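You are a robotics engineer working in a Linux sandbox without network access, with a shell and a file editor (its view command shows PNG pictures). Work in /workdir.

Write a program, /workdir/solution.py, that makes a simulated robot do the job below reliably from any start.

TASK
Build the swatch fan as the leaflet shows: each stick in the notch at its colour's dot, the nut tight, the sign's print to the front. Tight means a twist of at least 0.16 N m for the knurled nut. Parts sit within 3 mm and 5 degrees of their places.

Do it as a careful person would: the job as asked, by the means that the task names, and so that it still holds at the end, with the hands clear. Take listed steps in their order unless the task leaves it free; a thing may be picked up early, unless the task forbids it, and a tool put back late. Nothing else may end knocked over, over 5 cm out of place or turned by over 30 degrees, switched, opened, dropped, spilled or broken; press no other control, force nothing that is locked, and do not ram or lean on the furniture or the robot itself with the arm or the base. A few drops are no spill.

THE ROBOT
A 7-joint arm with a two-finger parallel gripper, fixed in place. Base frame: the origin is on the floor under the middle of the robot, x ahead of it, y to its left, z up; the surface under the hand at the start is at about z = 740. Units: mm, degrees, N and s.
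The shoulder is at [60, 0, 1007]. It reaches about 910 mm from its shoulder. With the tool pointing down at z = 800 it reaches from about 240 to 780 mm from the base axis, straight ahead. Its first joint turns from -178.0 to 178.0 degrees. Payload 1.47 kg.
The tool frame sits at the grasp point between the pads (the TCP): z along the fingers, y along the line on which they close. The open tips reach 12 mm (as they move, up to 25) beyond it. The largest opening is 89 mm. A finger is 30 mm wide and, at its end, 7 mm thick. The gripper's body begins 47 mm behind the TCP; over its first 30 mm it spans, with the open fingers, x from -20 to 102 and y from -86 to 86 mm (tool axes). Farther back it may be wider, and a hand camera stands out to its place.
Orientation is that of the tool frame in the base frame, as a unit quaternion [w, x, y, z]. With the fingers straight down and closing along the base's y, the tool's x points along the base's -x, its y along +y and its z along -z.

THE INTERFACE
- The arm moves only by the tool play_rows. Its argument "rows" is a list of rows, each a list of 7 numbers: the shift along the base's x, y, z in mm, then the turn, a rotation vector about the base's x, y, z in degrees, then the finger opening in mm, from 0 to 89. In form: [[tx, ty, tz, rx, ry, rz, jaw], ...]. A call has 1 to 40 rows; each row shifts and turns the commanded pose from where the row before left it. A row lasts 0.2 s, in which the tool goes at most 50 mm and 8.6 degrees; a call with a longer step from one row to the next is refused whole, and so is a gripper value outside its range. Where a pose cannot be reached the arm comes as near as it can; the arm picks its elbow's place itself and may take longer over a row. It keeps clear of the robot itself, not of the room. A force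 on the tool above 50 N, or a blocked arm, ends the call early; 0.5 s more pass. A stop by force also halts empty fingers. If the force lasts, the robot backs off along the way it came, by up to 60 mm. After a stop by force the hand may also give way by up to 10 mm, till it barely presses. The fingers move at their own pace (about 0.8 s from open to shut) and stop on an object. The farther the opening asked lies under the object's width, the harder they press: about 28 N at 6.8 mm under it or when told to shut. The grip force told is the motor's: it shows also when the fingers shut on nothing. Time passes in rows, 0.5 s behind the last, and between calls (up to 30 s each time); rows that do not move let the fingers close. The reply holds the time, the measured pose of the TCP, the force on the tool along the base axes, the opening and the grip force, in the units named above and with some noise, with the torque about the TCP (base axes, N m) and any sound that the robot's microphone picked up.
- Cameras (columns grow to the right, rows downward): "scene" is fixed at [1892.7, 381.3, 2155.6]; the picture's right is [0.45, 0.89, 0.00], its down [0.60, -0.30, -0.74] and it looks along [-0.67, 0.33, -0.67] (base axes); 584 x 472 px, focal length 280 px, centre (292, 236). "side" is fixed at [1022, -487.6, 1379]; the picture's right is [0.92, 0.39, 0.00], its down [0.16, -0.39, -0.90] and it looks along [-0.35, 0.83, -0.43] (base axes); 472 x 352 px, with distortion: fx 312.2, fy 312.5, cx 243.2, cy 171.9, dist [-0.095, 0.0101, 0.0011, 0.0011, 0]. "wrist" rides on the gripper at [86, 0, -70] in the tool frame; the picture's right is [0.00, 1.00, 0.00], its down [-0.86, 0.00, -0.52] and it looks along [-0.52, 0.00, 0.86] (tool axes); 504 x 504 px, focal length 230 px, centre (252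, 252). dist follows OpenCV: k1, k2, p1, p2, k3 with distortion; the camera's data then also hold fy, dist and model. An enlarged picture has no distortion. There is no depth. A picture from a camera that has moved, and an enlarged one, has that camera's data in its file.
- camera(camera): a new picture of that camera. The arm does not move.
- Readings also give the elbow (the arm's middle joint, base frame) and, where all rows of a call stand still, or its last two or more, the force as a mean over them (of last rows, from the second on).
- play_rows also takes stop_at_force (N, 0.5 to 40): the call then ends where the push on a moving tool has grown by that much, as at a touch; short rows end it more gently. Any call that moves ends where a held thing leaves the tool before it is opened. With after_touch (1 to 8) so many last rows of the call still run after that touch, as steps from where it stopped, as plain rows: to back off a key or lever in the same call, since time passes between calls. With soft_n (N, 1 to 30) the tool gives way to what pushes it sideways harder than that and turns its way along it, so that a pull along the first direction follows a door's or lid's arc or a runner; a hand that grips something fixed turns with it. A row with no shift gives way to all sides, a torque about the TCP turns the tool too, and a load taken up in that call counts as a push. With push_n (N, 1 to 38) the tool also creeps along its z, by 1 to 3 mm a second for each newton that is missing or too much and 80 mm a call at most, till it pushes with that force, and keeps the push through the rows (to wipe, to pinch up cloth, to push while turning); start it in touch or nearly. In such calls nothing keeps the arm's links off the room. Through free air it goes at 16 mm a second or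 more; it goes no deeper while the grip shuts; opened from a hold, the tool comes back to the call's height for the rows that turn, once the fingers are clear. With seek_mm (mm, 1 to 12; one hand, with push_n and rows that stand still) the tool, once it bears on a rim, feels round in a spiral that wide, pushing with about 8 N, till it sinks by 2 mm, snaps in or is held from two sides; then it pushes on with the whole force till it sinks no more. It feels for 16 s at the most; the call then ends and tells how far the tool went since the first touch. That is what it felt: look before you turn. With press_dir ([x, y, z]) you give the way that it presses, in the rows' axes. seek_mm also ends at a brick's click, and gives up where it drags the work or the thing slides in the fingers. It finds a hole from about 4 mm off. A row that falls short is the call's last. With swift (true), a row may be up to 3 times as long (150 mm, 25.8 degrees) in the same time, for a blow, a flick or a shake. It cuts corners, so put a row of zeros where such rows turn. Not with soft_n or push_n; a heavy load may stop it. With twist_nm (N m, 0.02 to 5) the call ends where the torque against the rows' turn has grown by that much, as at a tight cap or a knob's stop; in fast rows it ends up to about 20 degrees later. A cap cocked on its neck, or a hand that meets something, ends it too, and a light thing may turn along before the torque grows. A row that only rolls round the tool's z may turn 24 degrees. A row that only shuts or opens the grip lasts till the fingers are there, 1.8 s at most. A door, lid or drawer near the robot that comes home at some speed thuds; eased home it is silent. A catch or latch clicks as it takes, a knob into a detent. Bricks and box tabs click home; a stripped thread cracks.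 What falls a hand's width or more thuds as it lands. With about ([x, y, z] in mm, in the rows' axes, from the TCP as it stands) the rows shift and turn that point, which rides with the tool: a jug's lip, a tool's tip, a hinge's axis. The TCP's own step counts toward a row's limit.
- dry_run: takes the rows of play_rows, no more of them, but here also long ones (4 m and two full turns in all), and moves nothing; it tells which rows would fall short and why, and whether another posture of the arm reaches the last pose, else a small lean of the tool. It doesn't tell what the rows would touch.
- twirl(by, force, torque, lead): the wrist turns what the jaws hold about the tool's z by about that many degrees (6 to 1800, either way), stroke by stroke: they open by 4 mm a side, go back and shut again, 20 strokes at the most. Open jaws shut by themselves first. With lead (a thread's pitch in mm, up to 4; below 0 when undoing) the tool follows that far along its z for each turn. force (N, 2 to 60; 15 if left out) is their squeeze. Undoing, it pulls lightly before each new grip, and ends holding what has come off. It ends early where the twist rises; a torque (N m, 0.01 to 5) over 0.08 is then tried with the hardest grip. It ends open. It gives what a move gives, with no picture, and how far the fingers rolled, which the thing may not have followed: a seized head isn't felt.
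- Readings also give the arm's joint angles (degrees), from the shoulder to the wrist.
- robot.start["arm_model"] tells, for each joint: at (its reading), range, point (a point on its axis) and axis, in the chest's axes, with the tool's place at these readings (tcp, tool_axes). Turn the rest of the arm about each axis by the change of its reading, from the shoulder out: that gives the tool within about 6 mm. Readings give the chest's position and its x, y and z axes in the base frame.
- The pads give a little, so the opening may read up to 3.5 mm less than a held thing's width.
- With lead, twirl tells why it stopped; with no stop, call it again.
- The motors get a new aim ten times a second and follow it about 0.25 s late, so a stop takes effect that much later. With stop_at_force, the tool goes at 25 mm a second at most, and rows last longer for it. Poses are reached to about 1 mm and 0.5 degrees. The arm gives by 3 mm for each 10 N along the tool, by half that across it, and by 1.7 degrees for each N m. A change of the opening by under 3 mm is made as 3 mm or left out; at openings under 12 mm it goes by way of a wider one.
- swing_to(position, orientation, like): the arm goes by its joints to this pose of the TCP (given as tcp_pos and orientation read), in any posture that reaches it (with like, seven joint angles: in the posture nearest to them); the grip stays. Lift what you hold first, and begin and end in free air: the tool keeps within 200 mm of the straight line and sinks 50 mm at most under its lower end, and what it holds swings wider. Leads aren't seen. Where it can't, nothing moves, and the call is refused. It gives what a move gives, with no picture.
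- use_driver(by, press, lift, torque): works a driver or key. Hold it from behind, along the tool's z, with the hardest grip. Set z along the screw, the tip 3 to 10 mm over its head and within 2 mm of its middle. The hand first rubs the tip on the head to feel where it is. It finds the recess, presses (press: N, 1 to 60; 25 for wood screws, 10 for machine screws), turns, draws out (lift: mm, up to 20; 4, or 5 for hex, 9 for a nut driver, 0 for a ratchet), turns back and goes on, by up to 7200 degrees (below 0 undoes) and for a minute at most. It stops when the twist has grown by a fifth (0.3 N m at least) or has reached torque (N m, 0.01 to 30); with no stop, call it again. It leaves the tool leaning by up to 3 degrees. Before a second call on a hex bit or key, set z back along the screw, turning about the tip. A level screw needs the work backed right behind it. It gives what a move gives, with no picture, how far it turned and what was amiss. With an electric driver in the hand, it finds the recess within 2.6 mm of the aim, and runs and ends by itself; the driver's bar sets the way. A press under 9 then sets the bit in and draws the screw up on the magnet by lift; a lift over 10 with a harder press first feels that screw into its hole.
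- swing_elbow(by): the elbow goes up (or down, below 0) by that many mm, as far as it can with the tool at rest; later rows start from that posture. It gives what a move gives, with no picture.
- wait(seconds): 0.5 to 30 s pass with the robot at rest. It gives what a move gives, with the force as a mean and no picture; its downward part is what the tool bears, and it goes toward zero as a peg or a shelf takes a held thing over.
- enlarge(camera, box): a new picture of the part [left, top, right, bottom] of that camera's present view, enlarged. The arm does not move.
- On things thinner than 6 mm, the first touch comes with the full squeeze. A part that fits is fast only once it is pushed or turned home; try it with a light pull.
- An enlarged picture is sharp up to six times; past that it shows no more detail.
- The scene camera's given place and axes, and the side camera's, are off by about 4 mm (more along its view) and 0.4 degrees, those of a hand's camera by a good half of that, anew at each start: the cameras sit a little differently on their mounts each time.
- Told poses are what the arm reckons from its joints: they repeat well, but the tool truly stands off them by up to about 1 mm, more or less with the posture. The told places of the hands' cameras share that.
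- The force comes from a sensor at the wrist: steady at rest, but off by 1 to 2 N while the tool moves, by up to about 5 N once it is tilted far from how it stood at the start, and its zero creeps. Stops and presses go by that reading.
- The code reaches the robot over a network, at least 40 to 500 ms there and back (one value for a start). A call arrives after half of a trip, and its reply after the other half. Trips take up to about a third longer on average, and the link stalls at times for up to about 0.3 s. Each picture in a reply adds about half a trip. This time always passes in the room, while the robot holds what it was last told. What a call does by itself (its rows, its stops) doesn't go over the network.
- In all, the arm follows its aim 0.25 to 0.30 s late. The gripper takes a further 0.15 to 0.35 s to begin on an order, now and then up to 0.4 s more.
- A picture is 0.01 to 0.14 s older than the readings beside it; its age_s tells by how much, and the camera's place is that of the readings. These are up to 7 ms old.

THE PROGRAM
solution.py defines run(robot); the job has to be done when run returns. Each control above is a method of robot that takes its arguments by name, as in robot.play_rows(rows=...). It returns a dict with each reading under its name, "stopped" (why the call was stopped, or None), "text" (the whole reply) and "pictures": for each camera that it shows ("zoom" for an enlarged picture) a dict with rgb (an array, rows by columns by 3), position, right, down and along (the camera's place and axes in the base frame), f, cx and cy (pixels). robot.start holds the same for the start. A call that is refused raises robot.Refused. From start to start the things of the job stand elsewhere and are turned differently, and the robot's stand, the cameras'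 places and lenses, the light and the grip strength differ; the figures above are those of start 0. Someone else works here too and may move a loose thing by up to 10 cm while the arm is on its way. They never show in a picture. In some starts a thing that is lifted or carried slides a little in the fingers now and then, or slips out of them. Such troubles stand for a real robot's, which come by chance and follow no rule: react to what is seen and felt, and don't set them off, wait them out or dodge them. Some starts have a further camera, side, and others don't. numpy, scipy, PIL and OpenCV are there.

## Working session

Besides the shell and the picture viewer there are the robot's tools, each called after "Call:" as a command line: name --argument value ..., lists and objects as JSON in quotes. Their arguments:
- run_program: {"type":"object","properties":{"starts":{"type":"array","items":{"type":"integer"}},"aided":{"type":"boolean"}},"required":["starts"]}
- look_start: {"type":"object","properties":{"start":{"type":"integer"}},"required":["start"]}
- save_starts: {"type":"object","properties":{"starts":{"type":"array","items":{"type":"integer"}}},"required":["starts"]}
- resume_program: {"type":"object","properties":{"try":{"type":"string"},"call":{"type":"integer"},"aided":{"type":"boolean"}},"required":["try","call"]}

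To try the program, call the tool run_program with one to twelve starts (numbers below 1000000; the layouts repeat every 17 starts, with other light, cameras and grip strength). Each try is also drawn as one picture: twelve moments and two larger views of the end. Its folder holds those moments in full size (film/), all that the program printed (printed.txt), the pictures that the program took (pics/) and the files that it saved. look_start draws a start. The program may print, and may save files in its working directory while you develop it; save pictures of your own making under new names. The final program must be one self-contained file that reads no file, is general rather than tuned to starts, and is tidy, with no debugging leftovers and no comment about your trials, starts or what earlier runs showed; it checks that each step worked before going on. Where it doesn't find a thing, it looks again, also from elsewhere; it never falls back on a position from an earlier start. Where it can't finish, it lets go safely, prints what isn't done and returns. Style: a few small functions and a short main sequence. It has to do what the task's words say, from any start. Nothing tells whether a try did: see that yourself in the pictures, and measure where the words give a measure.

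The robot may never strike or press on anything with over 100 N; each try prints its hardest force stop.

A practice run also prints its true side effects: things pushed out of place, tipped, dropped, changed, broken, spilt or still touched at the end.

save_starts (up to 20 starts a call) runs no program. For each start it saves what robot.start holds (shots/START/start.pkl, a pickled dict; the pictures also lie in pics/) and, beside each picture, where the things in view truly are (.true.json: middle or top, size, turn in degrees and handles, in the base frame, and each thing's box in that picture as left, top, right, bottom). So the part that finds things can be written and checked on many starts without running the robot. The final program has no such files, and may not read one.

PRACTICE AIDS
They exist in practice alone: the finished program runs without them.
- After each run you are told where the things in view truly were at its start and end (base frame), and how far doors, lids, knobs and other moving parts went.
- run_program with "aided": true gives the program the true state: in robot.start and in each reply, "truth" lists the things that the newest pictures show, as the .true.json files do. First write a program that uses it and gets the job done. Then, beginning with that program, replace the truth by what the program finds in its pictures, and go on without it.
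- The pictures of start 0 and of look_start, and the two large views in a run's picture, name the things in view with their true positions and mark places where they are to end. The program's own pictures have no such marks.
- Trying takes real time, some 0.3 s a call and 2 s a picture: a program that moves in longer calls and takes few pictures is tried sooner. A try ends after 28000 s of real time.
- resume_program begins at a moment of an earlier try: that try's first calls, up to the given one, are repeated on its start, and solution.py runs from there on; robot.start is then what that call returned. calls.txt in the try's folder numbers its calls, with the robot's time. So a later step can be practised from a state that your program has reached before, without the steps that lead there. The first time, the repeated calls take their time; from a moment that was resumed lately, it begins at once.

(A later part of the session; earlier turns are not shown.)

```bash
cd /workdir; cat src/d_view.py src/e_kinds.py
```

```text
# ------------------------------------------------------------------ pictures

class View:
    """An undistorted picture, the part of it that is clear of the gripper, and the camera's place."""

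    def __init__(self, rgb, focal, centre, told, mount, clear):
        self.rgb, self.focal, self.centre, self.told, self.mount, self.clear = rgb, focal, centre, told, mount, clear

    @property
    def pose(self):
        """The camera's place, set right by the error of its mount."""
        return self.told @ frame(self.mount[:3], self.mount[3:]) if self.mount.any() else self.told

    def pixels(self, points, pose=None):
        pose = self.pose if pose is None else pose
        local = (points - pose[:3, 3]) @ pose[:3, :3]
        return local[..., :2] / np.maximum(local[..., 2:], 1) * self.focal + self.centre

    def on_plane(self, pixels, z):
        pose, flat = self.pose, (np.asarray(pixels, float) - self.centre) / self.focal
        rays = flat @ pose[:3, :2].T + pose[:3, 2]
        return pose[:3, 3] + rays * (z - pose[2, 3]) / np.minimum(rays[..., 2:], -0.05)

    def scale(self, point):
        """Pixels to the mm at a point."""
        return self.focal / max((point - self.pose[:3, 3]) @ self.pose[:3, 2], 1)

    def from_above(self, z, step):
        """The picture as a camera at the same place would see it straight down, at step mm a pixel on the plane z."""
        eye, (rows, columns) = self.pose[:3, 3], self.clear.shape
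        corners = self.on_plane([(0, 0), (columns, 0), (0, rows), (columns, rows)], z)
        (left, near), (right, far) = np.clip([corners.min(0), corners.max(0)], eye - 450, eye + 450)[:, :2]
        x, y = np.meshgrid(np.arange(left, right + step, step), np.arange(far, near - step, -step))
        pixels = self.pixels(np.dstack([x, y, np.full_like(x, z)]))
        smooth = cv2.GaussianBlur(np.float32(self.rgb), (0, 0), max(0.3, 0.4 * step * self.scale(corners.mean(0))))
        clear = cv2.erode(sample(self.clear, pixels), np.ones((5, 5)))
        clear[0, 0] = 1
        return View(sample(smooth, pixels, cv2.BORDER_REPLICATE), (eye[2] - z) / step, np.array([eye[0] - left, far - eye[1]]) / step,
                    frame(eye, (180, 0, 0)), np.zeros(6), clear)

    def outline(self, rows, poses):
        """Where the rows of a shape fall in the picture, and the unit normals of the edges there."""
        points = rows[:, :3] @ np.swapaxes(poses[..., :3, :3], -1, -2) + poses[..., None, :3, 3]
        pixels = self.pixels(points)
        way = self.pixels(points + 0.1 * rows[:, 3:6] @ np.swapaxes(poses[..., :3, :3], -1, -2)) - pixels
        return pixels, way[..., ::-1] * (1, -1) / (np.linalg.norm(way, axis=-1, keepdims=True) + 1e-9)

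    def agreement(self, rows, poses):
        """How well the picture's edges run along the rows of a shape, for each of some poses."""
        pixels, normals = self.outline(rows, poses)
        return (sample(edges_in(self).lines, pixels) * doubled(normals)).sum(2) @ rows[:, 12] / rows[:, 12].sum()

    def colour(self, points, percent=50):
        return np.percentile(sample(self.rgb, self.pixels(points)[None])[0], percent, axis=0)

    def busy(self, points):
        """The share of some points that lie on edges."""
        return np.linalg.norm(sample(edges_in(self).lines, self.pixels(points)[None]), axis=2).mean()

    def shows(self, points):
        return sample(self.clear, self.pixels(np.reshape(points, (1, -1, 3)))).all()


Edges = namedtuple("Edges", "power lines grain")        # lines: the power scaled to at most 1; grain: that of the noise


@lru_cache(maxsize=8)
def edges_in(view):
    """The slopes of a picture at doubled angles, which makes light-dark the same as dark-light."""
    smooth = cv2.GaussianBlur(np.float32(view.rgb), (0, 0), 0.9)
    square = ((cv2.Sobel(smooth, cv2.CV_32F, 1, 0) + 1j * cv2.Sobel(smooth, cv2.CV_32F, 0, 1)) ** 2).sum(2)
    power, grain = np.float32(np.dstack([square.real, square.imag])), 8 * np.median(abs(square[view.clear > 0])) + 60
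    return Edges(power, power * np.float32(view.clear / (abs(square) + grain))[..., None], grain)


def sample(image, pixels, border=cv2.BORDER_CONSTANT):
    return cv2.remap(image, np.clip(pixels, -99, 9999).astype(np.float32), None, cv2.INTER_LINEAR, borderMode=border)


def doubled(normals):
    return np.stack([normals[..., 0] ** 2 - normals[..., 1] ** 2, 2 * normals[..., 0] * normals[..., 1]], -1)


def hand_boxes(jaw):
    """The room that the gripper takes, as lowest and highest corners in the tool frame."""
    half = jaw / 2
    finger = [((-12, half, 10), (12, half + 8, TIP)), ((-16, half, -5), (16, half + 14, 10)),
              ((-18, half, -15), (18, half + 22, -5)), ((-20, half, -47), (20, half + 44, -15))]
    mirrored = [((low[0], -high[1], low[2]), (high[0], -low[1], high[2])) for low, high in finger]
    return np.array(finger + mirrored + [((-25, -86, -200), (110, 86, -47))], float)


def view_of(picture, hand, jaw, mount):
    """A view of the hand camera in which the gripper is masked out."""
    told = frame(picture["position"])
    told[:3, :3] = Rotation.from_matrix(np.array([picture["right"], picture["down"], picture["along"]]).T).as_matrix()
    focal, centre = picture["f"], np.array([picture["cx"], picture["cy"]]) - 0.5
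    clear = np.zeros(picture["rgb"].shape[:2], np.uint8)
    clear[2:int(np.clip(centre[1] + 0.64 * focal, 3, len(clear) - 2)), 2:-2] = 1
    for box in hand_boxes(jaw)[:-1]:
        corners = carry(np.linalg.inv(told @ frame(mount[:3], mount[3:])) @ hand, list(product(*(box + [[-1], [1]]).T)))
        cv2.fillConvexPoly(clear, cv2.convexHull((corners[:, :2] / corners[:, 2:] * focal + centre).astype(np.int32)), 0)
    clear[0, 0] = 1
    return View(np.ascontiguousarray(picture["rgb"], np.uint8), focal, centre, told, mount, clear)


# ------------------------------------------------------------------ matching

def matches(above, shape, rests, count):
    """The places at which a shape, lying in one of the rest poses, agrees best with a view from above: score, place, pose."""
    best, which = np.zeros(above.clear.shape, np.float32), np.zeros(above.clear.shape, int)
    anchors = [carry(rest, np.average(shape[:, :3], 0, shape[:, 12])) for rest in rests]
    border, block = 60, 110 if np.ptp(shape[:, 2]) else 999       # a tall shape looks different from block to block
    lines = cv2.copyMakeBorder(edges_in(above).lines, *[border] * 4, cv2.BORDER_CONSTANT)
    for top, left in product(range(0, best.shape[0], block), range(0, best.shape[1], block)):
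        area = np.s_[top:top + block, left:left + block]
        rows, columns = best[area].shape
        middle = np.array([left + columns // 2, top + rows // 2])
        for index, (rest, anchor) in enumerate(zip(rests, anchors) if above.clear[area].sum() > 20 else ()):
            pose = shifted(rest, *(above.on_plane(middle, anchor[2]) - anchor))
            sight = above.told[:3, 3] - pose[:3, 3]
            if sight @ pose[:3, 2] < -0.1 * np.linalg.norm(sight):
                continue
            edges = visible(shape, pose, above.told[:3, 3])
            pixels, normals = above.outline(edges, pose)
            offsets = np.clip(np.rint(pixels - middle), -border, border).astype(int)
            (x, y), (width, height) = offsets.min(0), np.ptp(offsets, axis=0) + 1
            stamp = np.zeros((height, width, 2), np.float32)
            np.add.at(stamp, (offsets[:, 1] - y, offsets[:, 0] - x), doubled(normals) * edges[:, 12:] / edges[:, 12].sum())
            window = lines[top + border + y:, left + border + x:][:rows + height - 1, :columns + width - 1]
            score = cv2.matchTemplate(np.ascontiguousarray(window), stamp, cv2.TM_CCORR)
            which[area][score > best[area]] = index
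            best[area] = np.maximum(best[area], score)
    peaks = zip(*np.nonzero((best == maximum_filter(best, 11)) & (best > 0.3)))
    for peak in sorted(peaks, key=lambda peak: -best[peak])[:count]:
        rest, anchor = rests[which[peak]], anchors[which[peak]]
        place = above.on_plane(peak[::-1], anchor[2])
        yield best[peak], place, shifted(rest, *(place - anchor))


def best_turn(above, shape, pose, pivot, spins, pitches=(0,)):
    """The pose spun about its z and pitched about its y so that the shape agrees best with a view, and how well."""
    axes = shifted(pose, *(pivot - pose[:3, 3]))
    turns = np.array([frame(turn=(0, 0, spin)) for spin in spins])[:, None] @ [frame(turn=(0, pitch, 0)) for pitch in pitches]
    poses = axes @ turns.reshape(-1, 4, 4) @ np.linalg.inv(axes) @ pose
    scores = above.agreement(shape[shape[:, 11] > 0], poses)
    return poses[scores.argmax()], scores.max()


def trace(view, shape, pose, reach):
    """For each edge point in sight: its row, the picture's likeliest edge near it, the normal and the edge's strength."""
    edges = visible(shape, pose, view.pose[:3, 3])
    pixels, normals = view.outline(edges, pose)
    seen = sample(view.clear, pixels[None])[0] > 0
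    seen[0] = True
    edges, pixels, normals = edges[seen], pixels[seen], normals[seen]
    span = max(reach * view.scale(pose[:3, 3]), 1.5)
    steps = np.arange(-np.ceil(span) - 1, np.ceil(span) + 1.1, 0.5)
    power = (sample(edges_in(view).power, pixels[:, None] + steps[:, None] * normals[:, None]) * doubled(normals)[:, None]).sum(2).clip(0)
    crest = (power[:, 2:-2] > power[:, 1:-3]) & (power[:, 2:-2] >= power[:, 3:-1])
    strength = crest * power[:, 2:-2] / (power[:, 2:-2] + edges_in(view).grain)
    each, pick = np.arange(len(edges)), (strength * np.exp(-(steps[2:-2] / span) ** 2)).argmax(1)
    before, peak, after = (np.sqrt(power[each, pick + shift]) for shift in (0, 2, 4))
    offsets = steps[pick + 2] + np.clip((after - before) / np.maximum(4 * peak - 2 * before - 2 * after, 1e-6), -0.5, 0.5)
    return edges, pixels + offsets[:, None] * normals, normals, strength[each, pick]


def fit(views, shape, pose, slack, reach=2.0, mount_slack=(0,) * 6):
    """Lays a shape over its edges in some views, and gives its pose and the share of its edges that are there.

    slack tells how far each shift and turn in the thing's frame may be off; mount_slack does so for the camera's mount.
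    """
    slack, mount = np.r_[slack, mount_slack].astype(float), views[0].mount.copy()
    free = np.flatnonzero(slack)

    def unpack(shares):
        change = np.zeros(12)
        change[free] = shares * slack[free]
        return pose @ frame(change[:3], change[3:6]), mount + change[6:]

    def misses(shares):
        thing, camera = unpack(shares)
        return np.concatenate([((view.pixels(carry(thing, edges[:, :3]), view.told @ frame(camera[:3], camera[3:])) - spots) * normals).sum(1)
                               for view, (edges, spots, normals, _) in zip(views, traces)])

    shares = np.zeros(len(free))
    for span in np.geomspace(reach, 0.25, 5):
        traces = [trace(view, shape, unpack(shares)[0], span) for view in views]
        scales = np.concatenate([np.full(len(found[0]), view.scale(pose[:3, 3])) for view, found in zip(views, traces)])
        weights, strengths = np.concatenate([found[0][:, 12] for found in traces]), np.concatenate([found[3] for found in traces])
        miss = misses(shares)
        slopes = np.array([misses(shares + 1e-3 * unit) - miss for unit in np.eye(len(free))]).T * 1e3
        step = np.zeros(len(free))
        for _ in range(5):
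            trust = 10 * weights * strengths ** 2 / (0.3 + 0.04 * scales) ** 2 / (1 + ((miss + slopes @ step) / (0.3 + span * scales / 3)) ** 2) ** 2
            step = -np.linalg.solve(slopes.T * trust @ slopes + np.eye(len(free)), slopes.T * trust @ miss + shares)
        shares += step
        views[0].mount[:] = unpack(shares)[1]
    there = strengths * (abs(misses(shares)) < 0.8 + 0.12 * scales)
    expected = sum(visible(shape, pose, view.pose[:3, 3])[:, 12].sum() for view in views)
    return unpack(shares)[0], weights @ there / max(weights.sum(), 0.7 * expected)


# ------------------------------------------------------------------ things
# shape: all its edges; mark: those that are looked for first; top: the likely height of its origin above the
# table; size: how far it reaches from its middle; width and height: what the fingers take; bite: how far
# below its top their tips go.

class Kind(namedtuple("Kind", "name shape mark top middle size width height bite")):
    def __eq__(self, other):
        return self is other


def ring_kind(name, radius, bore, height, top, bite, boss=0):
    shape = ring_shape(radius, bore, height - boss)
    return Kind(name, shape, shape, top, (0, 0, -height / 2), radius + 4, 2 * radius, height, bite)


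def sign_kind(name, shape, top, width, height, bite):
    return Kind(name, shape, shape[shape[:, 2] == 0], top, (0, 0, -height / 2), 55, width, height, bite)


COLLAR = ring_kind("collar", 11, 3.5, 12, top=16, bite=6)
DISC = ring_kind("cover disc", 18, 3.5, 5, top=21, bite=6)
WASHER = ring_kind("washer", 9, 3.4, 1.8, top=21, bite=6)
NUT = ring_kind("nut", 12.9, 3.2, 14, top=21, bite=10, boss=4)
RINGS, ROLLERS = (COLLAR, DISC, WASHER, NUT), (COLLAR, NUT)
STICK = Kind("stick", stick_shape(136), rim(np.vstack([arc(9), arc(3.5)])), 20.8, (63, 0, 0), 78, 10, 4, 5.5)
SIGN = sign_kind("sign", sign_shape(90, 34), top=42, width=4, height=34, bite=15)
ON_END = sign_kind("sign on its end", sign_shape(34, 90), top=98, width=4, height=90, bite=35)
FALLEN = sign_kind("fallen sign", np.vstack([wall(sides(90, 34), 4), wall(ends(90, 34), 4)]), top=12, width=34, height=4, bite=5)
UPSIDE_DOWN = SIGN._replace(name="sign upside down")
STANDING, SIGNS = (SIGN, UPSIDE_DOWN, ON_END), (SIGN, UPSIDE_DOWN, ON_END, FALLEN)
STAND = Kind("stand", stand_shape(), rim(arc(7, dot_place(5)[:2])), PLATE, (0, 0, 0), 125, 0, 0, 0)


def slack_of(kind, strewn):
    """How far a first guess at a thing's pose may be off: its shifts and turns."""
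    tilt = 3 if kind in STANDING else 10 if strewn or kind is FALLEN else 1
    return 4, 4, 2 if kind in STANDING else 4 if strewn else 10, tilt, tilt, 0 if kind in RINGS else 4


def guesses(view, kind, z, strewn):
    """Poses in which a thing with its top near the height z may be what a view shows."""
    above, oblong = view.from_above(z, 1.0), kind in SIGNS
    rests = [level((0, 0, z), yaw) for yaw in (np.arange(0, 180, 2.5) if oblong else (0,))]
    for score, place, pose in matches(above, kind.mark, rests, 25 if kind in (STICK, STAND) else 12):
        if kind not in RINGS:
            pose, score = best_turn(above, kind.shape, pose, place, np.arange(-2, 2.1, 0.5) if oblong else np.arange(360))
        if strewn and kind is STICK and score > 0.2:
            pose, score = best_turn(above, kind.shape, pose, place, np.arange(-15, 16), np.arange(-32, 33, 4))
        if score > 0.3:
            yield pose


def find_rolled(view, kind, z):
    """What may be a collar or nut that lies aslant or on its side: grey, with streaks of light along its flank, on quiet ground."""
    above, rims = view.from_above(z, 1.0), kind.shape.copy()
    rims[np.linalg.norm(rims[:, :2], axis=1) < 5, 12] *= 0.4
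    streaks = rims[rims[:, 5] == 1] * np.r_[np.ones(9), 0, 0, 0, 1 / 3]
    rests = [level((0, 0, z), yaw) @ frame(turn=(0, tilt, 0)) for tilt in (25, 45, 67, 90) for yaw in range(0, 360, 20)]
    for score, place, guess in matches(above, np.vstack([rims, streaks]), rests, 60):
        colour = view.colour(circle_on(frame(place), 5))
        doubt = 0.4 * above.busy(circle_on(frame(place), kind.size + 13)) + max(np.ptp(colour) / (colour.mean() + 1) - 0.08, 0)
        if score - doubt > 0.28:
            pose, share = fit([view], kind.shape, guess, slack_of(kind, True))
            seen = [visible(rows, pose, view.pose[:3, 3]) for rows in (rims, streaks)]
            yield pose, (share + sum(above.agreement(rows, pose[None])[0] for rows in seen if len(rows))) / 3 + 0.22 - doubt


def find(view, kind, table, strewn=False):
    """What in a view may be a thing of that kind, as shares of edges and poses; a strewn one may lie askew and at any height."""
    others = (kind.top - 8, kind.top + 6) if kind in STANDING else (13, 42, 70) if kind in ROLLERS else (5, 22, 40, 57, 72)
    tops, slack = others if strewn else (kind.top,), slack_of(kind, strewn)
    found = [fit([view], kind.shape, guess, slack) for top in tops for guess in guesses(view, kind, table + top, strewn)]
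    if kind is STAND and found:             # one dot passes for the next, and the height is only roughly known
        best = max(found, key=lambda result: result[1])[0]
        sight = view.pose[:3, 3] - best[:3, 3]
        starts = [shifted(best, *(sight * (table + PLATE + rise - best[2, 3]) / sight[2])) for rise in range(-12, 13, 3)]
        found += [fit([view], kind.shape, start @ level((0, 0, 0), notch_angle(0) - notch_angle(dots)), slack)
                  for start in starts for dots in range(-2, 3)]
    if kind in RINGS:
        found = [(pose, share - 0.5 * view.busy(circle_on(pose, kind.width / 4 + 1.7))) for pose, share in found]
    if kind in ROLLERS and strewn:
        found += [result for top in tops for result in find_rolled(view, kind, table + top)]
    return [(share, pose) for pose, share in found if kind not in SIGNS or pinkness(view, kind, pose) > 0.06]


def pinkness(view, kind, pose):
    red, green, blue = np.float32(sample(view.rgb, view.pixels(carry(pose, kind.mark[:, :3] * (0.8, 0.6, 0)))[None])[0].T)
    return np.percentile((red + blue - 2 * green) / (red + blue + 40), 70)


def circle_on(pose, radius):
    return carry(pose, np.c_[arc(radius)[:, :2], np.zeros(40)])


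def tint(view, pose, spots, white):
    """The colour at some spots of a thing, glare left out, as logarithms of its share of the white at others."""
    return np.log((view.colour(carry(pose, spots), 30) + 10) / (view.colour(carry(pose, white)) + 10))


def dot_tint(views, stand, number):
    dot = dot_place(number)
    spots, white = dot + list(product((-3, 0, 3), (-3, 0, 3), (0,))), np.outer((0.8, 0.82, 0.84), dot)
    seen = [tint(view, stand, spots, white) for view in views if view.shows(carry(stand, spots))]
    if not seen:
        raise Trouble("a dot of the stand is hidden")
    return np.median(seen, axis=0)


def notch_for(view, stick, tints):
    """The number of the dot that has a stick's colour, or None where that is not to be seen."""
    paint = list(product(range(62, 98, 3), (-1.5, 1.5), (0,))) + list(product(range(108, 131, 3), (-3, 0, 3), (2,)))
    white = list(product(range(6, 22, 2), (-2, 2), (0,)))
    if not view.shows(carry(stick, paint + white)):
        return None
    gaps = tints - tint(view, stick, paint, white)
    return int(np.linalg.norm(gaps - 0.7 * gaps.mean(1, keepdims=True), axis=1).argmin())
```

```bash
cd /workdir; cat src/f_bench.py src/g_stand.py
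```

```text
# ------------------------------------------------------------------ looking

Sighting = namedtuple("Sighting", "kind share pose view notch")


class Bench:
    """The arm, its camera, and what that has seen on the table."""

    def __init__(self, robot):
        self.robot, self.arm = robot, Arm(robot)
        self.mount, self.table, self.stand, self.tints = np.zeros(6), TABLE, None, None
        self.lens = robot.start["pictures"]["wrist"]
        self.camera = np.linalg.inv(self.arm.pose) @ view_of(self.lens, self.arm.pose, 89, self.mount).told
        self.views, self.sightings, self.sweeps = [], {}, 0
        self.misses, self.emptied = defaultdict(list), []       # places, each with the number of views taken till then
        self.held, self.holder, self.free_places, self.fanned = None, None, [], 0
        self.begin_step()

    def begin_step(self):
        """Forgets what was noted about the last part: its place, the grips that failed, and the views from before it was lifted."""
        self.last_place, self.set_down, self.shunned, self.outdated = None, [], [], 0

    @property
    def travel(self):
        """The TCP's height at which the fingers, and what they hold, pass over the post."""
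        return self.table + PLATE + POST + TIP + 16

    def picture(self, middle, side):
        """An enlarged square of the hand camera's view."""
        whole = np.array(self.lens["rgb"].shape[1::-1])
        side = np.clip(side, whole.min() / 6, whole.min())
        corner = np.clip(middle - side / 2, 0, whole - side)
        reply = self.robot.enlarge(camera="wrist", box=[int(edge) for edge in (*corner, *(corner.astype(int) + int(side)))])
        return view_of(reply["pictures"]["zoom"], self.arm.pose, max(self.arm.reading["grip_width"], 0), self.mount)

    def look(self, place, size):
        """A picture of what lies within size mm of a place."""
        local = carry(np.linalg.inv(self.arm.pose @ self.camera), circle_on(frame(place), size))
        pixels = local[:, :2] / np.maximum(local[:, 2:], 1) * self.lens["f"] + (self.lens["cx"], self.lens["cy"])
        pixels = np.clip(pixels, 0, self.lens["rgb"].shape[1::-1])
        return self.picture((pixels.min(0) + pixels.max(0)) / 2, np.ptp(pixels, axis=0).max())

    def rise_to_look(self, height):
        self.arm.rise(self.table + height)
        if not self.held:
            self.arm.grip(0)

    def sweep(self):
        """Takes pictures of all the table within reach, from other places each time."""
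        self.rise_to_look(300)
        side, leans = 0.6 * self.lens["rgb"].shape[1], (-3, 31)
        for heading in ((-40, 0, 40, 80), (100, 60, 20, -20, -60), (-50, -10, 30, 70))[self.sweeps % 3]:
            place = carry(level(self.arm.shoulder, heading), (430 - 40 * (self.sweeps % 3), 0, 0))
            for lean in leans:
                self.arm.swing(hand_at((*place[:2], self.table + 300), heading + 180, lean), exactly=False)
                self.views += [self.picture(np.array([column, 0]), side) for column in (0, 2 * side)]
            leans = leans[::-1]
        self.sweeps += 1

    def look_over(self, place, sides=(0,)):
        """Takes pictures of the surroundings of a place from high up: from above it, or aslant from its sides."""
        self.rise_to_look(175)
        heading = bearing(place - self.arm.shoulder)
        for side in sides:
            reach = np.clip(apart(place, self.arm.shoulder) - 80 - 100 * abs(side), 220 + 90 * abs(side), 560)
            spot = carry(level(self.arm.shoulder, heading), (reach, 140 * side, 0))
            self.arm.swing(hand_at((*spot[:2], self.table + 250), heading + 180, 10 + 21 * abs(side)), exactly=False)
            self.views.append(self.look((*place[:2], self.table + 15), 190))

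    def spot(self, view, kind, strewn=False):
        """The things of a kind that lie loose in a view, best first."""
        found = [Sighting(kind, share, pose, view, notch_for(view, pose, self.tints) if kind is STICK else None)
                 for share, pose in find(view, kind, self.table, strewn) if share > 0.3 and self.lies_loose(view, kind, pose)]
        return sorted(found, key=lambda sighting: -sighting.share)

    def lies_loose(self, view, kind, pose):
        """Whether a thing at that pose lies on the table or the stand, and is not one that is already built in."""
        if kind is STAND:
            return True
        post, local, middle = self.stand[:3, 3], np.linalg.inv(self.stand) @ pose, carry(pose, kind.middle)
        threaded = apart(view.on_plane(view.pixels(pose[:3, 3]), post[2] + SEAT + 4 * self.fanned), post) < 8
        notched = any(abs(bearing(local[:3, 0]) - notch_angle(number)) < 5 for number in range(self.fanned))
        highest = 90 if apart(middle, post) < 150 else max(36, kind.top)
        return (kind.height / 2 - 8 < middle[2] - self.table < highest and np.linalg.norm(middle[:2]) > 240
                and not (threaded and (notched or kind is not STICK)))

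    def worth(self, sighting):
        """A sighting's share: less where closer looks found nothing or a stick's eye may be meant, none if it is out of date."""
        kind, share, pose, view, notch = sighting
        missed, emptied = ([count for place, count in notes if apart(place, pose[:3, 3]) < 15]
                           for notes in (self.misses[kind.name, notch], self.emptied))
        if max(missed + emptied, default=0) > self.views.index(view):
            return 0
        eye = kind in RINGS and any(stick.share > 0.6 and apart(stick.pose[:3, 3], pose[:3, 3]) < 15 for stick in self.sighted(STICK))
        return share - 0.15 * len(missed) - 0.25 * eye - 0.03 * askew(pose)

    def sighted(self, kind, strewn=False, first=0):
        """The sightings of a kind in the views so far."""
        for view in self.views[first:]:
            if (view, kind.name, strewn) not in self.sightings:
                self.sightings[view, kind.name, strewn] = self.spot(view, kind, strewn)
            yield from self.sightings[view, kind.name, strewn]

    def likeliest(self, kinds, notch=None):
        """The best sighting of a thing, as one of some kinds, since it was last lifted, or None."""
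        options = [(0.45, None)] + [(self.worth(sighting), sighting) for sighting in self.set_down]
        for strewn in (False,) if STAND in kinds else (False, True):
            if max(worth for worth, _ in options) < (0.7 if kinds[0] in ROLLERS else 0.58):
                options += [(self.worth(sighting), sighting) for kind in kinds
                            for sighting in self.sighted(kind, strewn, self.outdated) if sighting.notch == notch]
        return max(options, key=lambda option: option[0])[1]

    def note_miss(self, sighting):
        self.misses[sighting.kind.name, sighting.notch].append((sighting.pose[:3, 3], len(self.views)))


# ------------------------------------------------------------------ the stand

def over_post(bench, stand, roll, height):
    return hand_at((*stand[:2, 3], bench.travel + height), bench.arm.outward(stand) + 180 + roll)


def upright(pose):
    return level(pose[:3, 3], bearing(pose[:3, 0]))


def find_stand(bench):
    """Finds the stand in the overviews, and makes sure of it from close above."""
    for _ in range(6):
        sighting = bench.likeliest([STAND])
        if sighting is None:
            bench.sweep()
            continue
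        bench.arm.swing(over_post(bench, sighting.pose, 0, 70))
        found = bench.spot(bench.look(sighting.pose[:3, 3], 150), STAND)
        log('stand', sighting.share, np.array([f.share for f in found[:3]]))  #DEV
        if found and found[0].share > 0.55 - 0.015 * bench.fanned:
            return upright(found[0].pose)
        bench.note_miss(sighting)
        bench.look_over(sighting.pose[:3, 3])
    raise Trouble("the stand is not to be found")


def feel_post(bench):
    """How much higher the post's top is than it seems, from a light touch with one fingertip."""
    arm = bench.arm
    error = arm.feel(hand_at(carry(bench.stand, (0, 0, POST + TIP)), bearing(arm.pose[:3, 1]) - 90) @ frame((0, 4.5, 0)), 9)
    arm.rise(bench.travel)
    if abs(error) > 7.5:
        raise Trouble("the fingers do not feel its post")
    return error


def measure_stand(bench):
    """Looks at the stand from four sides and feels for its post, which also sets the camera's mount right."""
    bench.mount[:] = 0
    bench.stand, views, poses = find_stand(bench), [], []
    bench.last_place = bench.stand[:3, 3]
    for roll, height in ((-135, 50), (-45, 15), (45, 50), (135, 15)):
        bench.arm.swing(over_post(bench, bench.stand, roll, height))
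        views.append(bench.look(bench.stand[:3, 3], 105))
        found = bench.spot(views[-1], STAND)
        if not found or found[0].share < 0.45 or apart(found[0].pose[:3, 3], bench.stand[:3, 3]) > 20:
            bench.emptied.append((bench.stand[:3, 3], len(bench.views)))
            raise Trouble("it is no longer where it was seen")
        poses.append(found[0].pose)
    middle = np.mean([pose[:3, 3] for pose in poses], axis=0)
    bench.mount[:3] += np.mean([(middle - pose[:3, 3]) @ view.told[:3, :3] for view, pose in zip(views, poses)], axis=0)
    mount_slack = (3, 3, 3, 0.3, 0.3, 0.3)
    bench.stand, share = fit(views, STAND.shape, level(middle, bearing(poses[-1][:3, 0])), (3, 3, 2, 0, 0, 1), 2.0, mount_slack)
    log('calib', share, bench.stand[:3, 3], bearing(bench.stand[:3, 0]), bench.mount)  #DEV
    if share < 0.5:
        raise Trouble("the views of it do not agree")
    error = feel_post(bench)
    bench.mount[:3] += error * views[0].told[2, :3]
    bench.stand, share = fit(views, STAND.shape, shifted(bench.stand, z=error), (1, 1, 0, 0, 0, 1), 1.0, mount_slack)
    bench.table = bench.stand[2, 3] - PLATE
    bench.tints = np.array([dot_tint(views, bench.stand, number) for number in range(12)])
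    log('calib', share, bench.stand[:3, 3], bearing(bench.stand[:3, 0]), bench.mount, [(fit([v], STAND.shape, bench.stand, (2, 2, 1, 0, 0, 1), 1.0)[0] - bench.stand)[:3, 3].round(2).tolist() for v in views])  #DEV


def check_stand(bench, middle):
    """Measures the stand again from where the hand is, so that the arm's own errors drop out; False if it had moved."""
    pose, share = fit([bench.look(carry(bench.stand, middle), 95)], STAND.shape, bench.stand, (1.5, 1.5, 0, 0, 0, 1), 1.5)
    log('  stand', round(share, 2), pose[:3, 3] - bench.stand[:3, 3], round(bearing(pose[:3, 0]) - bearing(bench.stand[:3, 0]), 2))  #DEV
    if share > 0.45 - 0.017 * bench.fanned:
        bench.stand = pose
        return True
    bench.emptied.append((bench.stand[:3, 3], len(bench.views)))
    bench.look_over(bench.stand[:3, 3])
    found = find_stand(bench)
    bench.stand = shifted(found, z=bench.stand[2, 3] - found[2, 3])
    return False


def obstacles(bench):
    """Points on the stand: its post, plate, slot and notches, and the sticks that it holds."""
    points = [(0, 0, z) for z in range(10, int(POST) + 1, 10)] + [(x, y, -3) for x in (-110, -55, 0, 55, 110) for y in (-72, 0)]
    points += [(x, SLOT_Y + y, SLOT_RIM - 3) for x in range(-50, 51, 10) for y in (-7, 7)]
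    for number in range(12):
        seat = level((0, 0, SEAT + 4 * number), notch_angle(number))
        points += list(carry(seat, list(product((81, 95), (-8, 8), (6,)))))
        if number < bench.fanned:
            points += list(carry(seat, list(product(range(-8, 137, 12), (-5, 5), (0,)))))
    return carry(bench.stand, points)


def blocked(points, hand, jaw):
    """How many of some points the gripper would come near."""
    local, boxes = carry(np.linalg.inv(hand), points)[:, None], hand_boxes(jaw)
    return int(((local > boxes[:, 0] - 2) & (local < boxes[:, 1] + 2)).all(2).any(1).sum())
```

```bash
cd /workdir; cat src/h_take.py
```

```text
# ------------------------------------------------------------------ taking things

Held = namedtuple("Held", "kind grip source plain")     # grip: its pose in the tool frame; plain: fit to be mounted
FLIP = frame((0, 0, -4), (180, 0, 0))                   # turns a stick over where it lies
ON_TIP = frame((136, 0, -2), (0, 70, 0)) @ frame((-136, 0, 2))     # stands it on its tip, about to fall back face up
BESIDE = frame((0, 15, -1))                             # stands the sign next to its holder
SIGN_RESTS = {                                          # where it is set down, from the holder: if it can be, a quarter turn nearer to upright
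    FALLEN.name: [level((0, 0, 11), 90) @ frame(turn=(0, pitch, 0)) @ frame((0, 0, 2)) for pitch in (90, -90)] + [frame((0, 0, -18))],
    UPSIDE_DOWN.name: [frame((17, 0, 11), (0, 90, 0)), frame((-17, 0, 11), (0, -90, 0)), BESIDE],
    ON_END.name: [BESIDE @ frame((-45, 0, -17), (0, -90, 0)), frame((0, 0, 56))],
    SIGN.name: [BESIDE]}


def opening(kind):
    return kind.width + (24 if kind is ON_END else 7 if kind is FALLEN else 12)


def hover(bench, hand, extra=0.0):
    """The pose back along the fingers from which the hand may travel."""
    return hand @ frame((0, 0, (bench.travel + extra - hand[2, 3]) / hand[2, 2]))


def grasps(kind, pose, table):
    """The ways to take a thing: the hand's pose, its lean, what speaks against it, and whether the thing can be mounted so."""
    def hand(along, turn, lean):
        tips = hand_at((along, 0, 3 * np.sin(np.radians(lean)) - kind.bite), turn, lean)
        return (face if askew(face) else upright(face)) @ tips @ frame((0, 0, -TIP))

    tipped, flipped = kind in RINGS and slant(pose) > 25, kind is STICK and pose[2, 2] < 0
    face = pose @ FLIP if flipped else pose
    if tipped:
        face = level(carry(pose, kind.middle) + (0, 0, kind.bite - 4), bearing(-pose[:3, 2]))
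    if flipped and not askew(pose):
        yield hand(76, 180, 55), 55, 0, False           # held aslant, a thing can be turned end over end
    if kind in (FALLEN, UPSIDE_DOWN) and pose[2, 3] > table + 20 and not askew(pose):
        yield from ((hand(along, turn, 45), 45, 0, False) for along, turn in ((10, 0), (-10, 180)))
    if kind is ON_END:
        yield hand(8, 180, -45), -45, 0, False
    turns = range(0, 360, 15) if kind in RINGS and not tipped else (0,) if tipped and slant(pose) < 80 else (0, 180)
    alongs = (52, 40, 64, 76, 28, 88) if kind is STICK else (0, 22, -22, 40, -40) if kind is FALLEN else (0,)
    for (rank, along), turn, lean in product(enumerate(alongs), turns, (0, 12, 24, 34)):
        plain = kind is SIGN or not (lean or tipped or flipped or kind in SIGNS or (kind is STICK and (turn or rank > 1)))
        yield hand(along, turn, lean), lean, lean / 8 + rank / 3 + (not plain), plain


def grasp_for(bench, sighting):
    """The best pose of the hand that takes a thing, and whether it can be mounted from there."""
    arm, kind, pose, stand, options = bench.arm, sighting.kind, sighting.pose, obstacles(bench), []
    above, far = sighting.view.from_above(carry(pose, kind.middle)[2], 1.0), apart(pose[:3, 3], arm.shoulder) > 520
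    sides = np.arange(2, 17, 2) + kind.width / 2
    fingertips, corners = list(product(range(-14, 15, 2), np.r_[sides, -sides], (TIP,))), ((0, 15, TIP), (0, -15, TIP), (100, 0, -47))
    for hand, lean, cost, plain in grasps(kind, pose, bench.table):
        roll, hits = (bearing(hand[:3, 1]) - 90 - arm.outward(pose)) % 360 - 180, blocked(stand, hand, opening(kind))
        cost += abs(roll) / 900 + 0.5 * far * (not lean) * max(0, np.cos(np.radians(roll))) + 3 * (hits > 0) + hits / 10
        cost += sum((cdist(carry(hand, corners), carry(other, corners)) < 11).sum() for other in bench.shunned)
        if kind in (*RINGS, FALLEN) or (kind is STICK and not on_rails(bench, pose)):
            cost += (8 if kind is FALLEN else 3) * above.busy(carry(hand, fingertips))
        options.append((cost, hand, plain))
    for _, hand, plain in sorted(options, key=lambda option: option[0]):
        if arm.reaches(hand, hover(bench, hand)):
            return hand, plain
    return None, False


def other_sides(bench, guess):
    """Poses of the hand for further looks: at both faces of a standing sign, else a quarter turn nearer the wrist's middle."""
    if guess.kind in STANDING:
        return [hand_at((*guess.pose[:2, 3], bench.travel + 15), bearing(guess.pose[:3, 0]) + side) for side in (90, -90)]
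    return [bench.arm.pose @ frame(turn=(0, 0, -90 if bench.arm.joints[6] > 0 else 90))]


def ink(view, pose, spots):
    """The share of some spots of a thing that are printed dark."""
    points = carry(pose, list(spots))
    return np.mean(sample(view.rgb, view.pixels(points)[None])[0].sum(1) < 0.62 * view.colour(points, 80).sum())


def labelled(view, stick):
    return ink(view, stick, product(np.arange(22, 59, 0.5), np.arange(-3, 3.1, 0.5), (0,))) > 0.02


def print_on(views, sign, xs, zs, faces=(-2, 2)):
    """How much ink some views show on a patch of a standing sign's faces."""
    shown = [2 * np.sign(carry(np.linalg.inv(sign), view.pose[:3, 3])[1]) for view in views]
    return sum(ink(view, sign, product(xs, (y,), zs)) for view, y in zip(views, shown) if y in faces)


def read_sign(views, kind, pose):
    """A standing sign's kind, and its pose with the print toward -y or, on its end, with x toward the top edge, which the print is near."""
    ways, text = (pose, pose @ level((0, 0, 0), 180)), range(-36, 37)
    log('  ink', [[round(print_on(views, way, *patch), 2) for way in ways] for patch in ((range(3, 9), range(-75, -10)), (text, range(-15, -9), (-2,)), (text, range(-21, -18), (-2,)))])  #DEV
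    if kind is ON_END:
        return kind, max(ways, key=lambda way: print_on(views, way, range(3, 9), range(-75, -10)))
    high, low = (print_on(views, pose, text, band) for band in (range(-15, -9), range(-21, -18)))
    return SIGN if high >= low else UPSIDE_DOWN, max(ways, key=lambda way: print_on(views, way, text, range(-21, -9), (-2,)))


def on_rails(bench, stick):
    return -2 < stick[2, 3] - bench.table - STICK.top < 5 and slant(stick) < 2 and apart(stick[:3, 3], bench.stand[:3, 3]) > 115


def beyond_doubt(bench, sighting):
    """Whether one view tells enough: the thing is plain to see, lies as it was laid out, and has given no trouble."""
    kind, share, pose, view, _ = sighting
    return (kind not in SIGNS and bench.last_place is None and share > (0.78 if kind in ROLLERS else 0.7)
            and (kind is not STICK or (on_rails(bench, pose) and labelled(view, pose))))


def sight(bench, guess):
    """A close look for a thing; where that leaves a doubt, it is also looked at from other sides."""
    kind, notch, middle = guess.kind, guess.notch, carry(guess.pose, guess.kind.middle)
    views = [bench.look(middle, kind.size + 16)]
    found = [close for close in bench.spot(views[0], kind) if close.notch == notch]
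    if not (found and beyond_doubt(bench, found[0])):
        for hand in other_sides(bench, guess):
            bench.arm.swing(hand, exactly=False)
            views.append(bench.look(middle, kind.size + 16))
        seen = [close for view in views for strewn in (False, True) for close in bench.spot(view, kind, strewn)]
        fits = [fit(views, kind.shape, close.pose, slack_of(kind, True), reach) for close in seen if close.notch == notch for reach in (2, 5)]
        found = [Sighting(kind, share, pose, views[0], notch) for pose, share in sorted(fits, key=lambda result: -result[1])]
    elif kind is STICK:
        eye = views[0].on_plane(views[0].pixels(found[0].pose[:3, 3]), bench.table + STICK.top)
        found = [found[0]._replace(pose=level(eye, bearing(found[0].pose[:3, 0])))]
    log('sight', kind.name, notch, middle, [(round(f.share, 2), f.pose[:3, 3], round(bearing(f.pose[:3, 0]), 1), round(slant(f.pose))) for f in found[:1]])  #DEV
    if not found or found[0].share < (0.65 if kind in ROLLERS else 0.55):
        bench.views += views
        return None
    pose = found[0].pose
    if kind is STICK and not any(labelled(view, pose) for view in views):
        pose = pose @ FLIP
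    if kind in STANDING:
        kind, pose = read_sign(views[1:], kind, pose)
        pose = upright(pose @ frame((0, 0, -kind.height))) @ frame((0, 0, kind.height))     # as the fingers will straighten it
    return found[0]._replace(kind=kind, pose=pose)


def locate(bench, kinds, notch):
    """Goes above a thing and sights it from close by; where it is not, it looks around and then all over."""
    sweeps = bench.sweeps
    for tries in range(9):
        guess = bench.likeliest(kinds, notch)
        if guess is None or (tries == 4 and bench.sweeps == sweeps):
            if bench.sweeps == sweeps + 2:
                break
            bench.sweep()
            continue
        close, (hand, _) = None, grasp_for(bench, guess)
        log('guess', guess.kind.name, round(guess.share, 2), guess.pose[:3, 3], round(slant(guess.pose)), hand is not None)  #DEV
        if hand is None:
            bench.note_miss(guess)
            continue
        try:
            bench.arm.swing(hover(bench, hand))
            bench.arm.grip(opening(guess.kind))
            close = sight(bench, guess)
        finally:
            if not close:
                bench.note_miss(guess)
        if close:
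            return close
        bench.look_over(carry(guess.pose, guess.kind.middle))
    raise Trouble("it is not to be found within reach")


def holding(bench, kind):
    return max(kind.width - 4, 0.7) < bench.arm.reading["grip_width"] < kind.width + 1.5


def reach_down(bench, kind, hand):
    """Lowers the open fingers round a thing; False if a touch leaves them too high for a grip."""
    arm = bench.arm
    if np.linalg.norm(turn_between(arm.pose, hand)) > 12:
        arm.swing(hover(bench, hand))
    arm.move(hand @ frame((0, 0, -kind.bite - 14)), pace=5, touch=5)
    return arm.ease_to(hand) < kind.bite - min(kind.height / 3, 3)


def way_out(view, kind, pose):
    """The shift over even ground that brings a long, flat thing to where the fingers have room beside it."""
    centre, length, width = upright(pose @ frame(kind.middle)), kind.size - 8, kind.width / 2 + 3
    above = view.from_above(centre[2, 3], 1.0)

    def patch(x, y, shift=0):
        points = np.array(list(product(np.arange(-x, x + 1, 2), np.arange(-y, y + 1, 2), (0,)))) + shift
        return carry(centre, points[(abs(points[:, :2]) > (length, width)).any(1)])

    def uneven(points):
        shades = sample(above.rgb, above.pixels(points)[None])[0].sum(1)
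        return len(points) * above.busy(points) + (abs(np.log((shades + 1) / ground)) > 0.3).sum()

    ground = above.colour(patch(length + 14, width + 8)).sum() + 1
    shifts = [carry(level((0, 0, 0), way), (far, 0, 0)) for way in range(0, 360, 15) for far in (15, 40, 65)]
    return centre[:3, :3] @ min(shifts, key=lambda shift: np.linalg.norm(shift) + 6 * uneven(patch(18, width + 14, shift))
                                + sum(uneven(patch(length, width, share * shift)) for share in (0.3, 0.6, 1)))


def drag_clear(bench, sighting):
    """Presses lightly on a flat thing that the fingers cannot get round, and slides it to where they can."""
    arm, middle = bench.arm, carry(sighting.pose, sighting.kind.middle)
    bench.look_over(middle)
    shift, bench.outdated = way_out(bench.views[-1], sighting.kind, sighting.pose), len(bench.views)
    outward = arm.outward(sighting.pose)
    hand = hand_at(middle + (0, 0, TIP), outward + 90 + (bearing(sighting.pose[:3, 0]) - outward - 90) % 180)
    log('  drag', shift)  #DEV
    arm.swing(hover(bench, hand))
    if arm.feel(hand, 8) < 5:
        arm.move(shifted(arm.pose, *shift), pace=3, touch=9, push_n=3)


def take(bench, kind, notch):
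    """Finds a thing, grips it and lifts it."""
    sighting = locate(bench, [SIGN, ON_END, FALLEN] if bench.holder is not None else [kind], notch)
    arm, kind, pose, (hand, plain) = bench.arm, sighting.kind, sighting.pose, grasp_for(bench, sighting)
    bench.last_place = pose[:3, 3]
    bench.emptied.append((pose[:3, 3], len(bench.views)))
    if hand is None:
        raise Trouble("it lies out of reach")
    if not reach_down(bench, kind, hand):
        bench.shunned.append(hand)
        if kind in (STICK, FALLEN) and len(bench.shunned) % 2 == 0 and apart(pose[:3, 3], bench.stand[:3, 3]) > 80:
            drag_clear(bench, sighting)
        raise Trouble("something is in the fingers' way")
    arm.grip(max(kind.width - 8, 0))
    if not holding(bench, kind):
        arm.grip(opening(kind))
        raise Trouble("the fingers missed it")
    if kind in RINGS and plain:
        pose = shifted(hand, *(pose - hand)[:3, 3]) @ frame(turn=(0, 180, 0))
    grip = np.linalg.inv(arm.pose) @ pose
    grip[1, 3] = 0
    bench.held, bench.outdated = Held(kind, grip, sighting._replace(pose=pose), plain), len(bench.views)
    if kind is STICK and plain and on_rails(bench, pose):
        bench.free_places.append(pose)
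    if kind in SIGNS and bench.holder is None:
        bench.holder = pose @ level((0, 0, 0), 180 * (pose[:3, 0] @ pose[:3, 3] > 0))       # x runs toward the robot
    if arm.move(shifted(arm.pose, z=16), pace=4):
        arm.move(hover(bench, arm.pose, max(kind.height - kind.bite, 0) + 40 * (askew(pose) or not plain)))
    if not holding(bench, kind):
        raise Trouble("it slipped from the fingers")


def release(bench, margin=7):
    """Opens the fingers a little, and draws them up."""
    arm, (kind, grip, _, _) = bench.arm, bench.held
    arm.grip(kind.width + margin)
    bench.last_place, bench.held = carry(arm.pose @ grip, kind.middle), None
    arm.move(shifted(arm.pose, z=12), pace=4)
    arm.rise(bench.travel)


def resting_hands(bench):
    """Poses of the hand that would set down what it holds, the best first; a thing with the wrong side up is tipped over."""
    arm, (kind, grip, source, _) = bench.arm, bench.held
    if kind in SIGNS:
        places = [bench.holder @ level((0, 0, 0), turn) @ place for place in SIGN_RESTS[kind.name] for turn in (0, 180)]
        hands = [hand for place in places if (hand := place @ np.linalg.inv(grip))[2, 2] < -0.6]
    elif kind is STICK:
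        plate = [bench.stand @ level((102 * side, -28, 4), 90 + 90 * side) for side in (-1, 1)]
        places = [place for place in sorted(bench.free_places, key=lambda place: apart(place[:3, 3], source.pose[:3, 3])) + plate
                  if arm.reaches(hand_at(carry(place, (60, 0, 20)), bearing(place[:3, 0])))]
        if source.pose[2, 2] < 0:
            places = [place @ ON_TIP for place in plate] + [place @ FLIP for place in places]
        hands = [hand for place in places if (hand := place @ np.linalg.inv(grip))[2, 2] < -0.5]
    else:
        lean, hands = np.clip((np.degrees(np.arctan2(grip[0, 2], -grip[2, 2])) + 60) % 180 - 60, 0, 55), []
        for turn, x in product((0, 45, -45, 90, -90), (-76, 76)):
            spot = carry(bench.stand, (x, -36, kind.height / 2 - 2))
            hand = hand_at((0, 0, 0), bearing(spot - arm.shoulder) + 180 + turn, lean)
            hands.append(shifted(hand, *(spot - carry(hand @ grip, kind.middle))))
    return sorted(hands, key=lambda hand: blocked(obstacles(bench), shifted(hand, z=6), opening(kind)))


def lower(bench, hand):
    """Lowers what the hand holds to its resting place; where the sign meets its holder's rim, it tries a little aside."""
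    arm, steps = bench.arm, sorted(0.7 * np.arange(-7, 8), key=abs)
    for offset in np.outer(steps, bench.holder[:3, 1]) if bench.held.kind in SIGNS else np.zeros((2, 3)):
        goal = shifted(hand, *offset)
        arm.rise(goal[2, 3] + 17)
        if arm.move(shifted(goal, z=17), pace=5, touch=5) and arm.ease_to(goal, 1) < 7:
            break
        log('  poke', offset, round(arm.pose[2, 3] - goal[2, 3], 1))  #DEV


def note_rest(bench, kind, notch, pose):
    """Notes where a thing was set down, as the place to look for it first."""
    if kind in SIGNS and askew(pose):
        middle, kind = carry(pose, kind.middle), SIGN if kind is ON_END else ON_END
        pose = level(middle - kind.middle, bearing(bench.holder[:3, 0]))
    if kind in RINGS or not askew(pose):
        bench.set_down = [Sighting(kind, 1.3, upright(pose), bench.views[-1], notch)]


def set_aside(bench):
    """Puts what the hand holds where it can be taken more plainly."""
    arm, (kind, grip, source, _) = bench.arm, bench.held
    for hand in resting_hands(bench):
        above = shifted(hand, z=bench.travel + 60 - hand[2, 3])
        if arm.reaches(hand, above):
            arm.swing(above)
            lower(bench, hand)
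            release(bench, 12)
            bench.look_over(bench.last_place)
            return note_rest(bench, kind, source.notch, hand @ grip)
    raise Trouble("there is no place to set it down")


def fetch(bench, kind, notch=None):
    """Takes a thing so that it can be mounted."""
    for _ in range(6):
        if not bench.held:
            take(bench, kind, notch)
        if bench.held.plain:
            return
        set_aside(bench)
    raise Trouble("it does not come to lie handily")


def measure_held(bench):
    """Sees how the thing sits in the fingers now."""
    arm, (kind, grip, _, _) = bench.arm, bench.held
    if not holding(bench, kind):
        raise Trouble("it slipped from the fingers")
    expected, shape = arm.pose @ grip, stick_shape(34) if kind is STICK else kind.shape
    if kind is SIGN:                # seen end on, it does not show how deep it sits
        view = bench.look(carry(expected, (30 * np.sign(grip[0, 0]), 0, -8)), 32)
        slack, others = (1.5, 0.7, 0, 0.3, 0.3, 0.3), ((0, 0), (0.8, 0), (-0.8, 0))
    else:
        view = bench.look(carry(expected, (6 if kind is STICK else 0, 0, 0)), kind.width / 2 + 18)
        slack, others = (2, 1, 2, 0, 2, 0.7 if kind is STICK else 0), ((0, 0), (0, -4))
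    fits = [fit([view], shape, expected @ frame((x, y, z)), slack, 1.5) for x in (0, -2, 2, -4, 4, -6, 6) for y, z in others]
    pose, _ = max(fits, key=lambda result: result[1] - 0.005 * np.linalg.norm(result[0] - expected))
    pose, share = fit([view], shape, pose, slack, 1.0)
    change = np.linalg.inv(expected) @ pose  #DEV
    log('  held', round(share, 2), change[:3, 3], turn_between(np.eye(4), change))  #DEV
    if share < 0.35:
        raise Trouble("it cannot be made out in the fingers")
    bench.held = bench.held._replace(grip=np.linalg.inv(arm.pose) @ pose)
```

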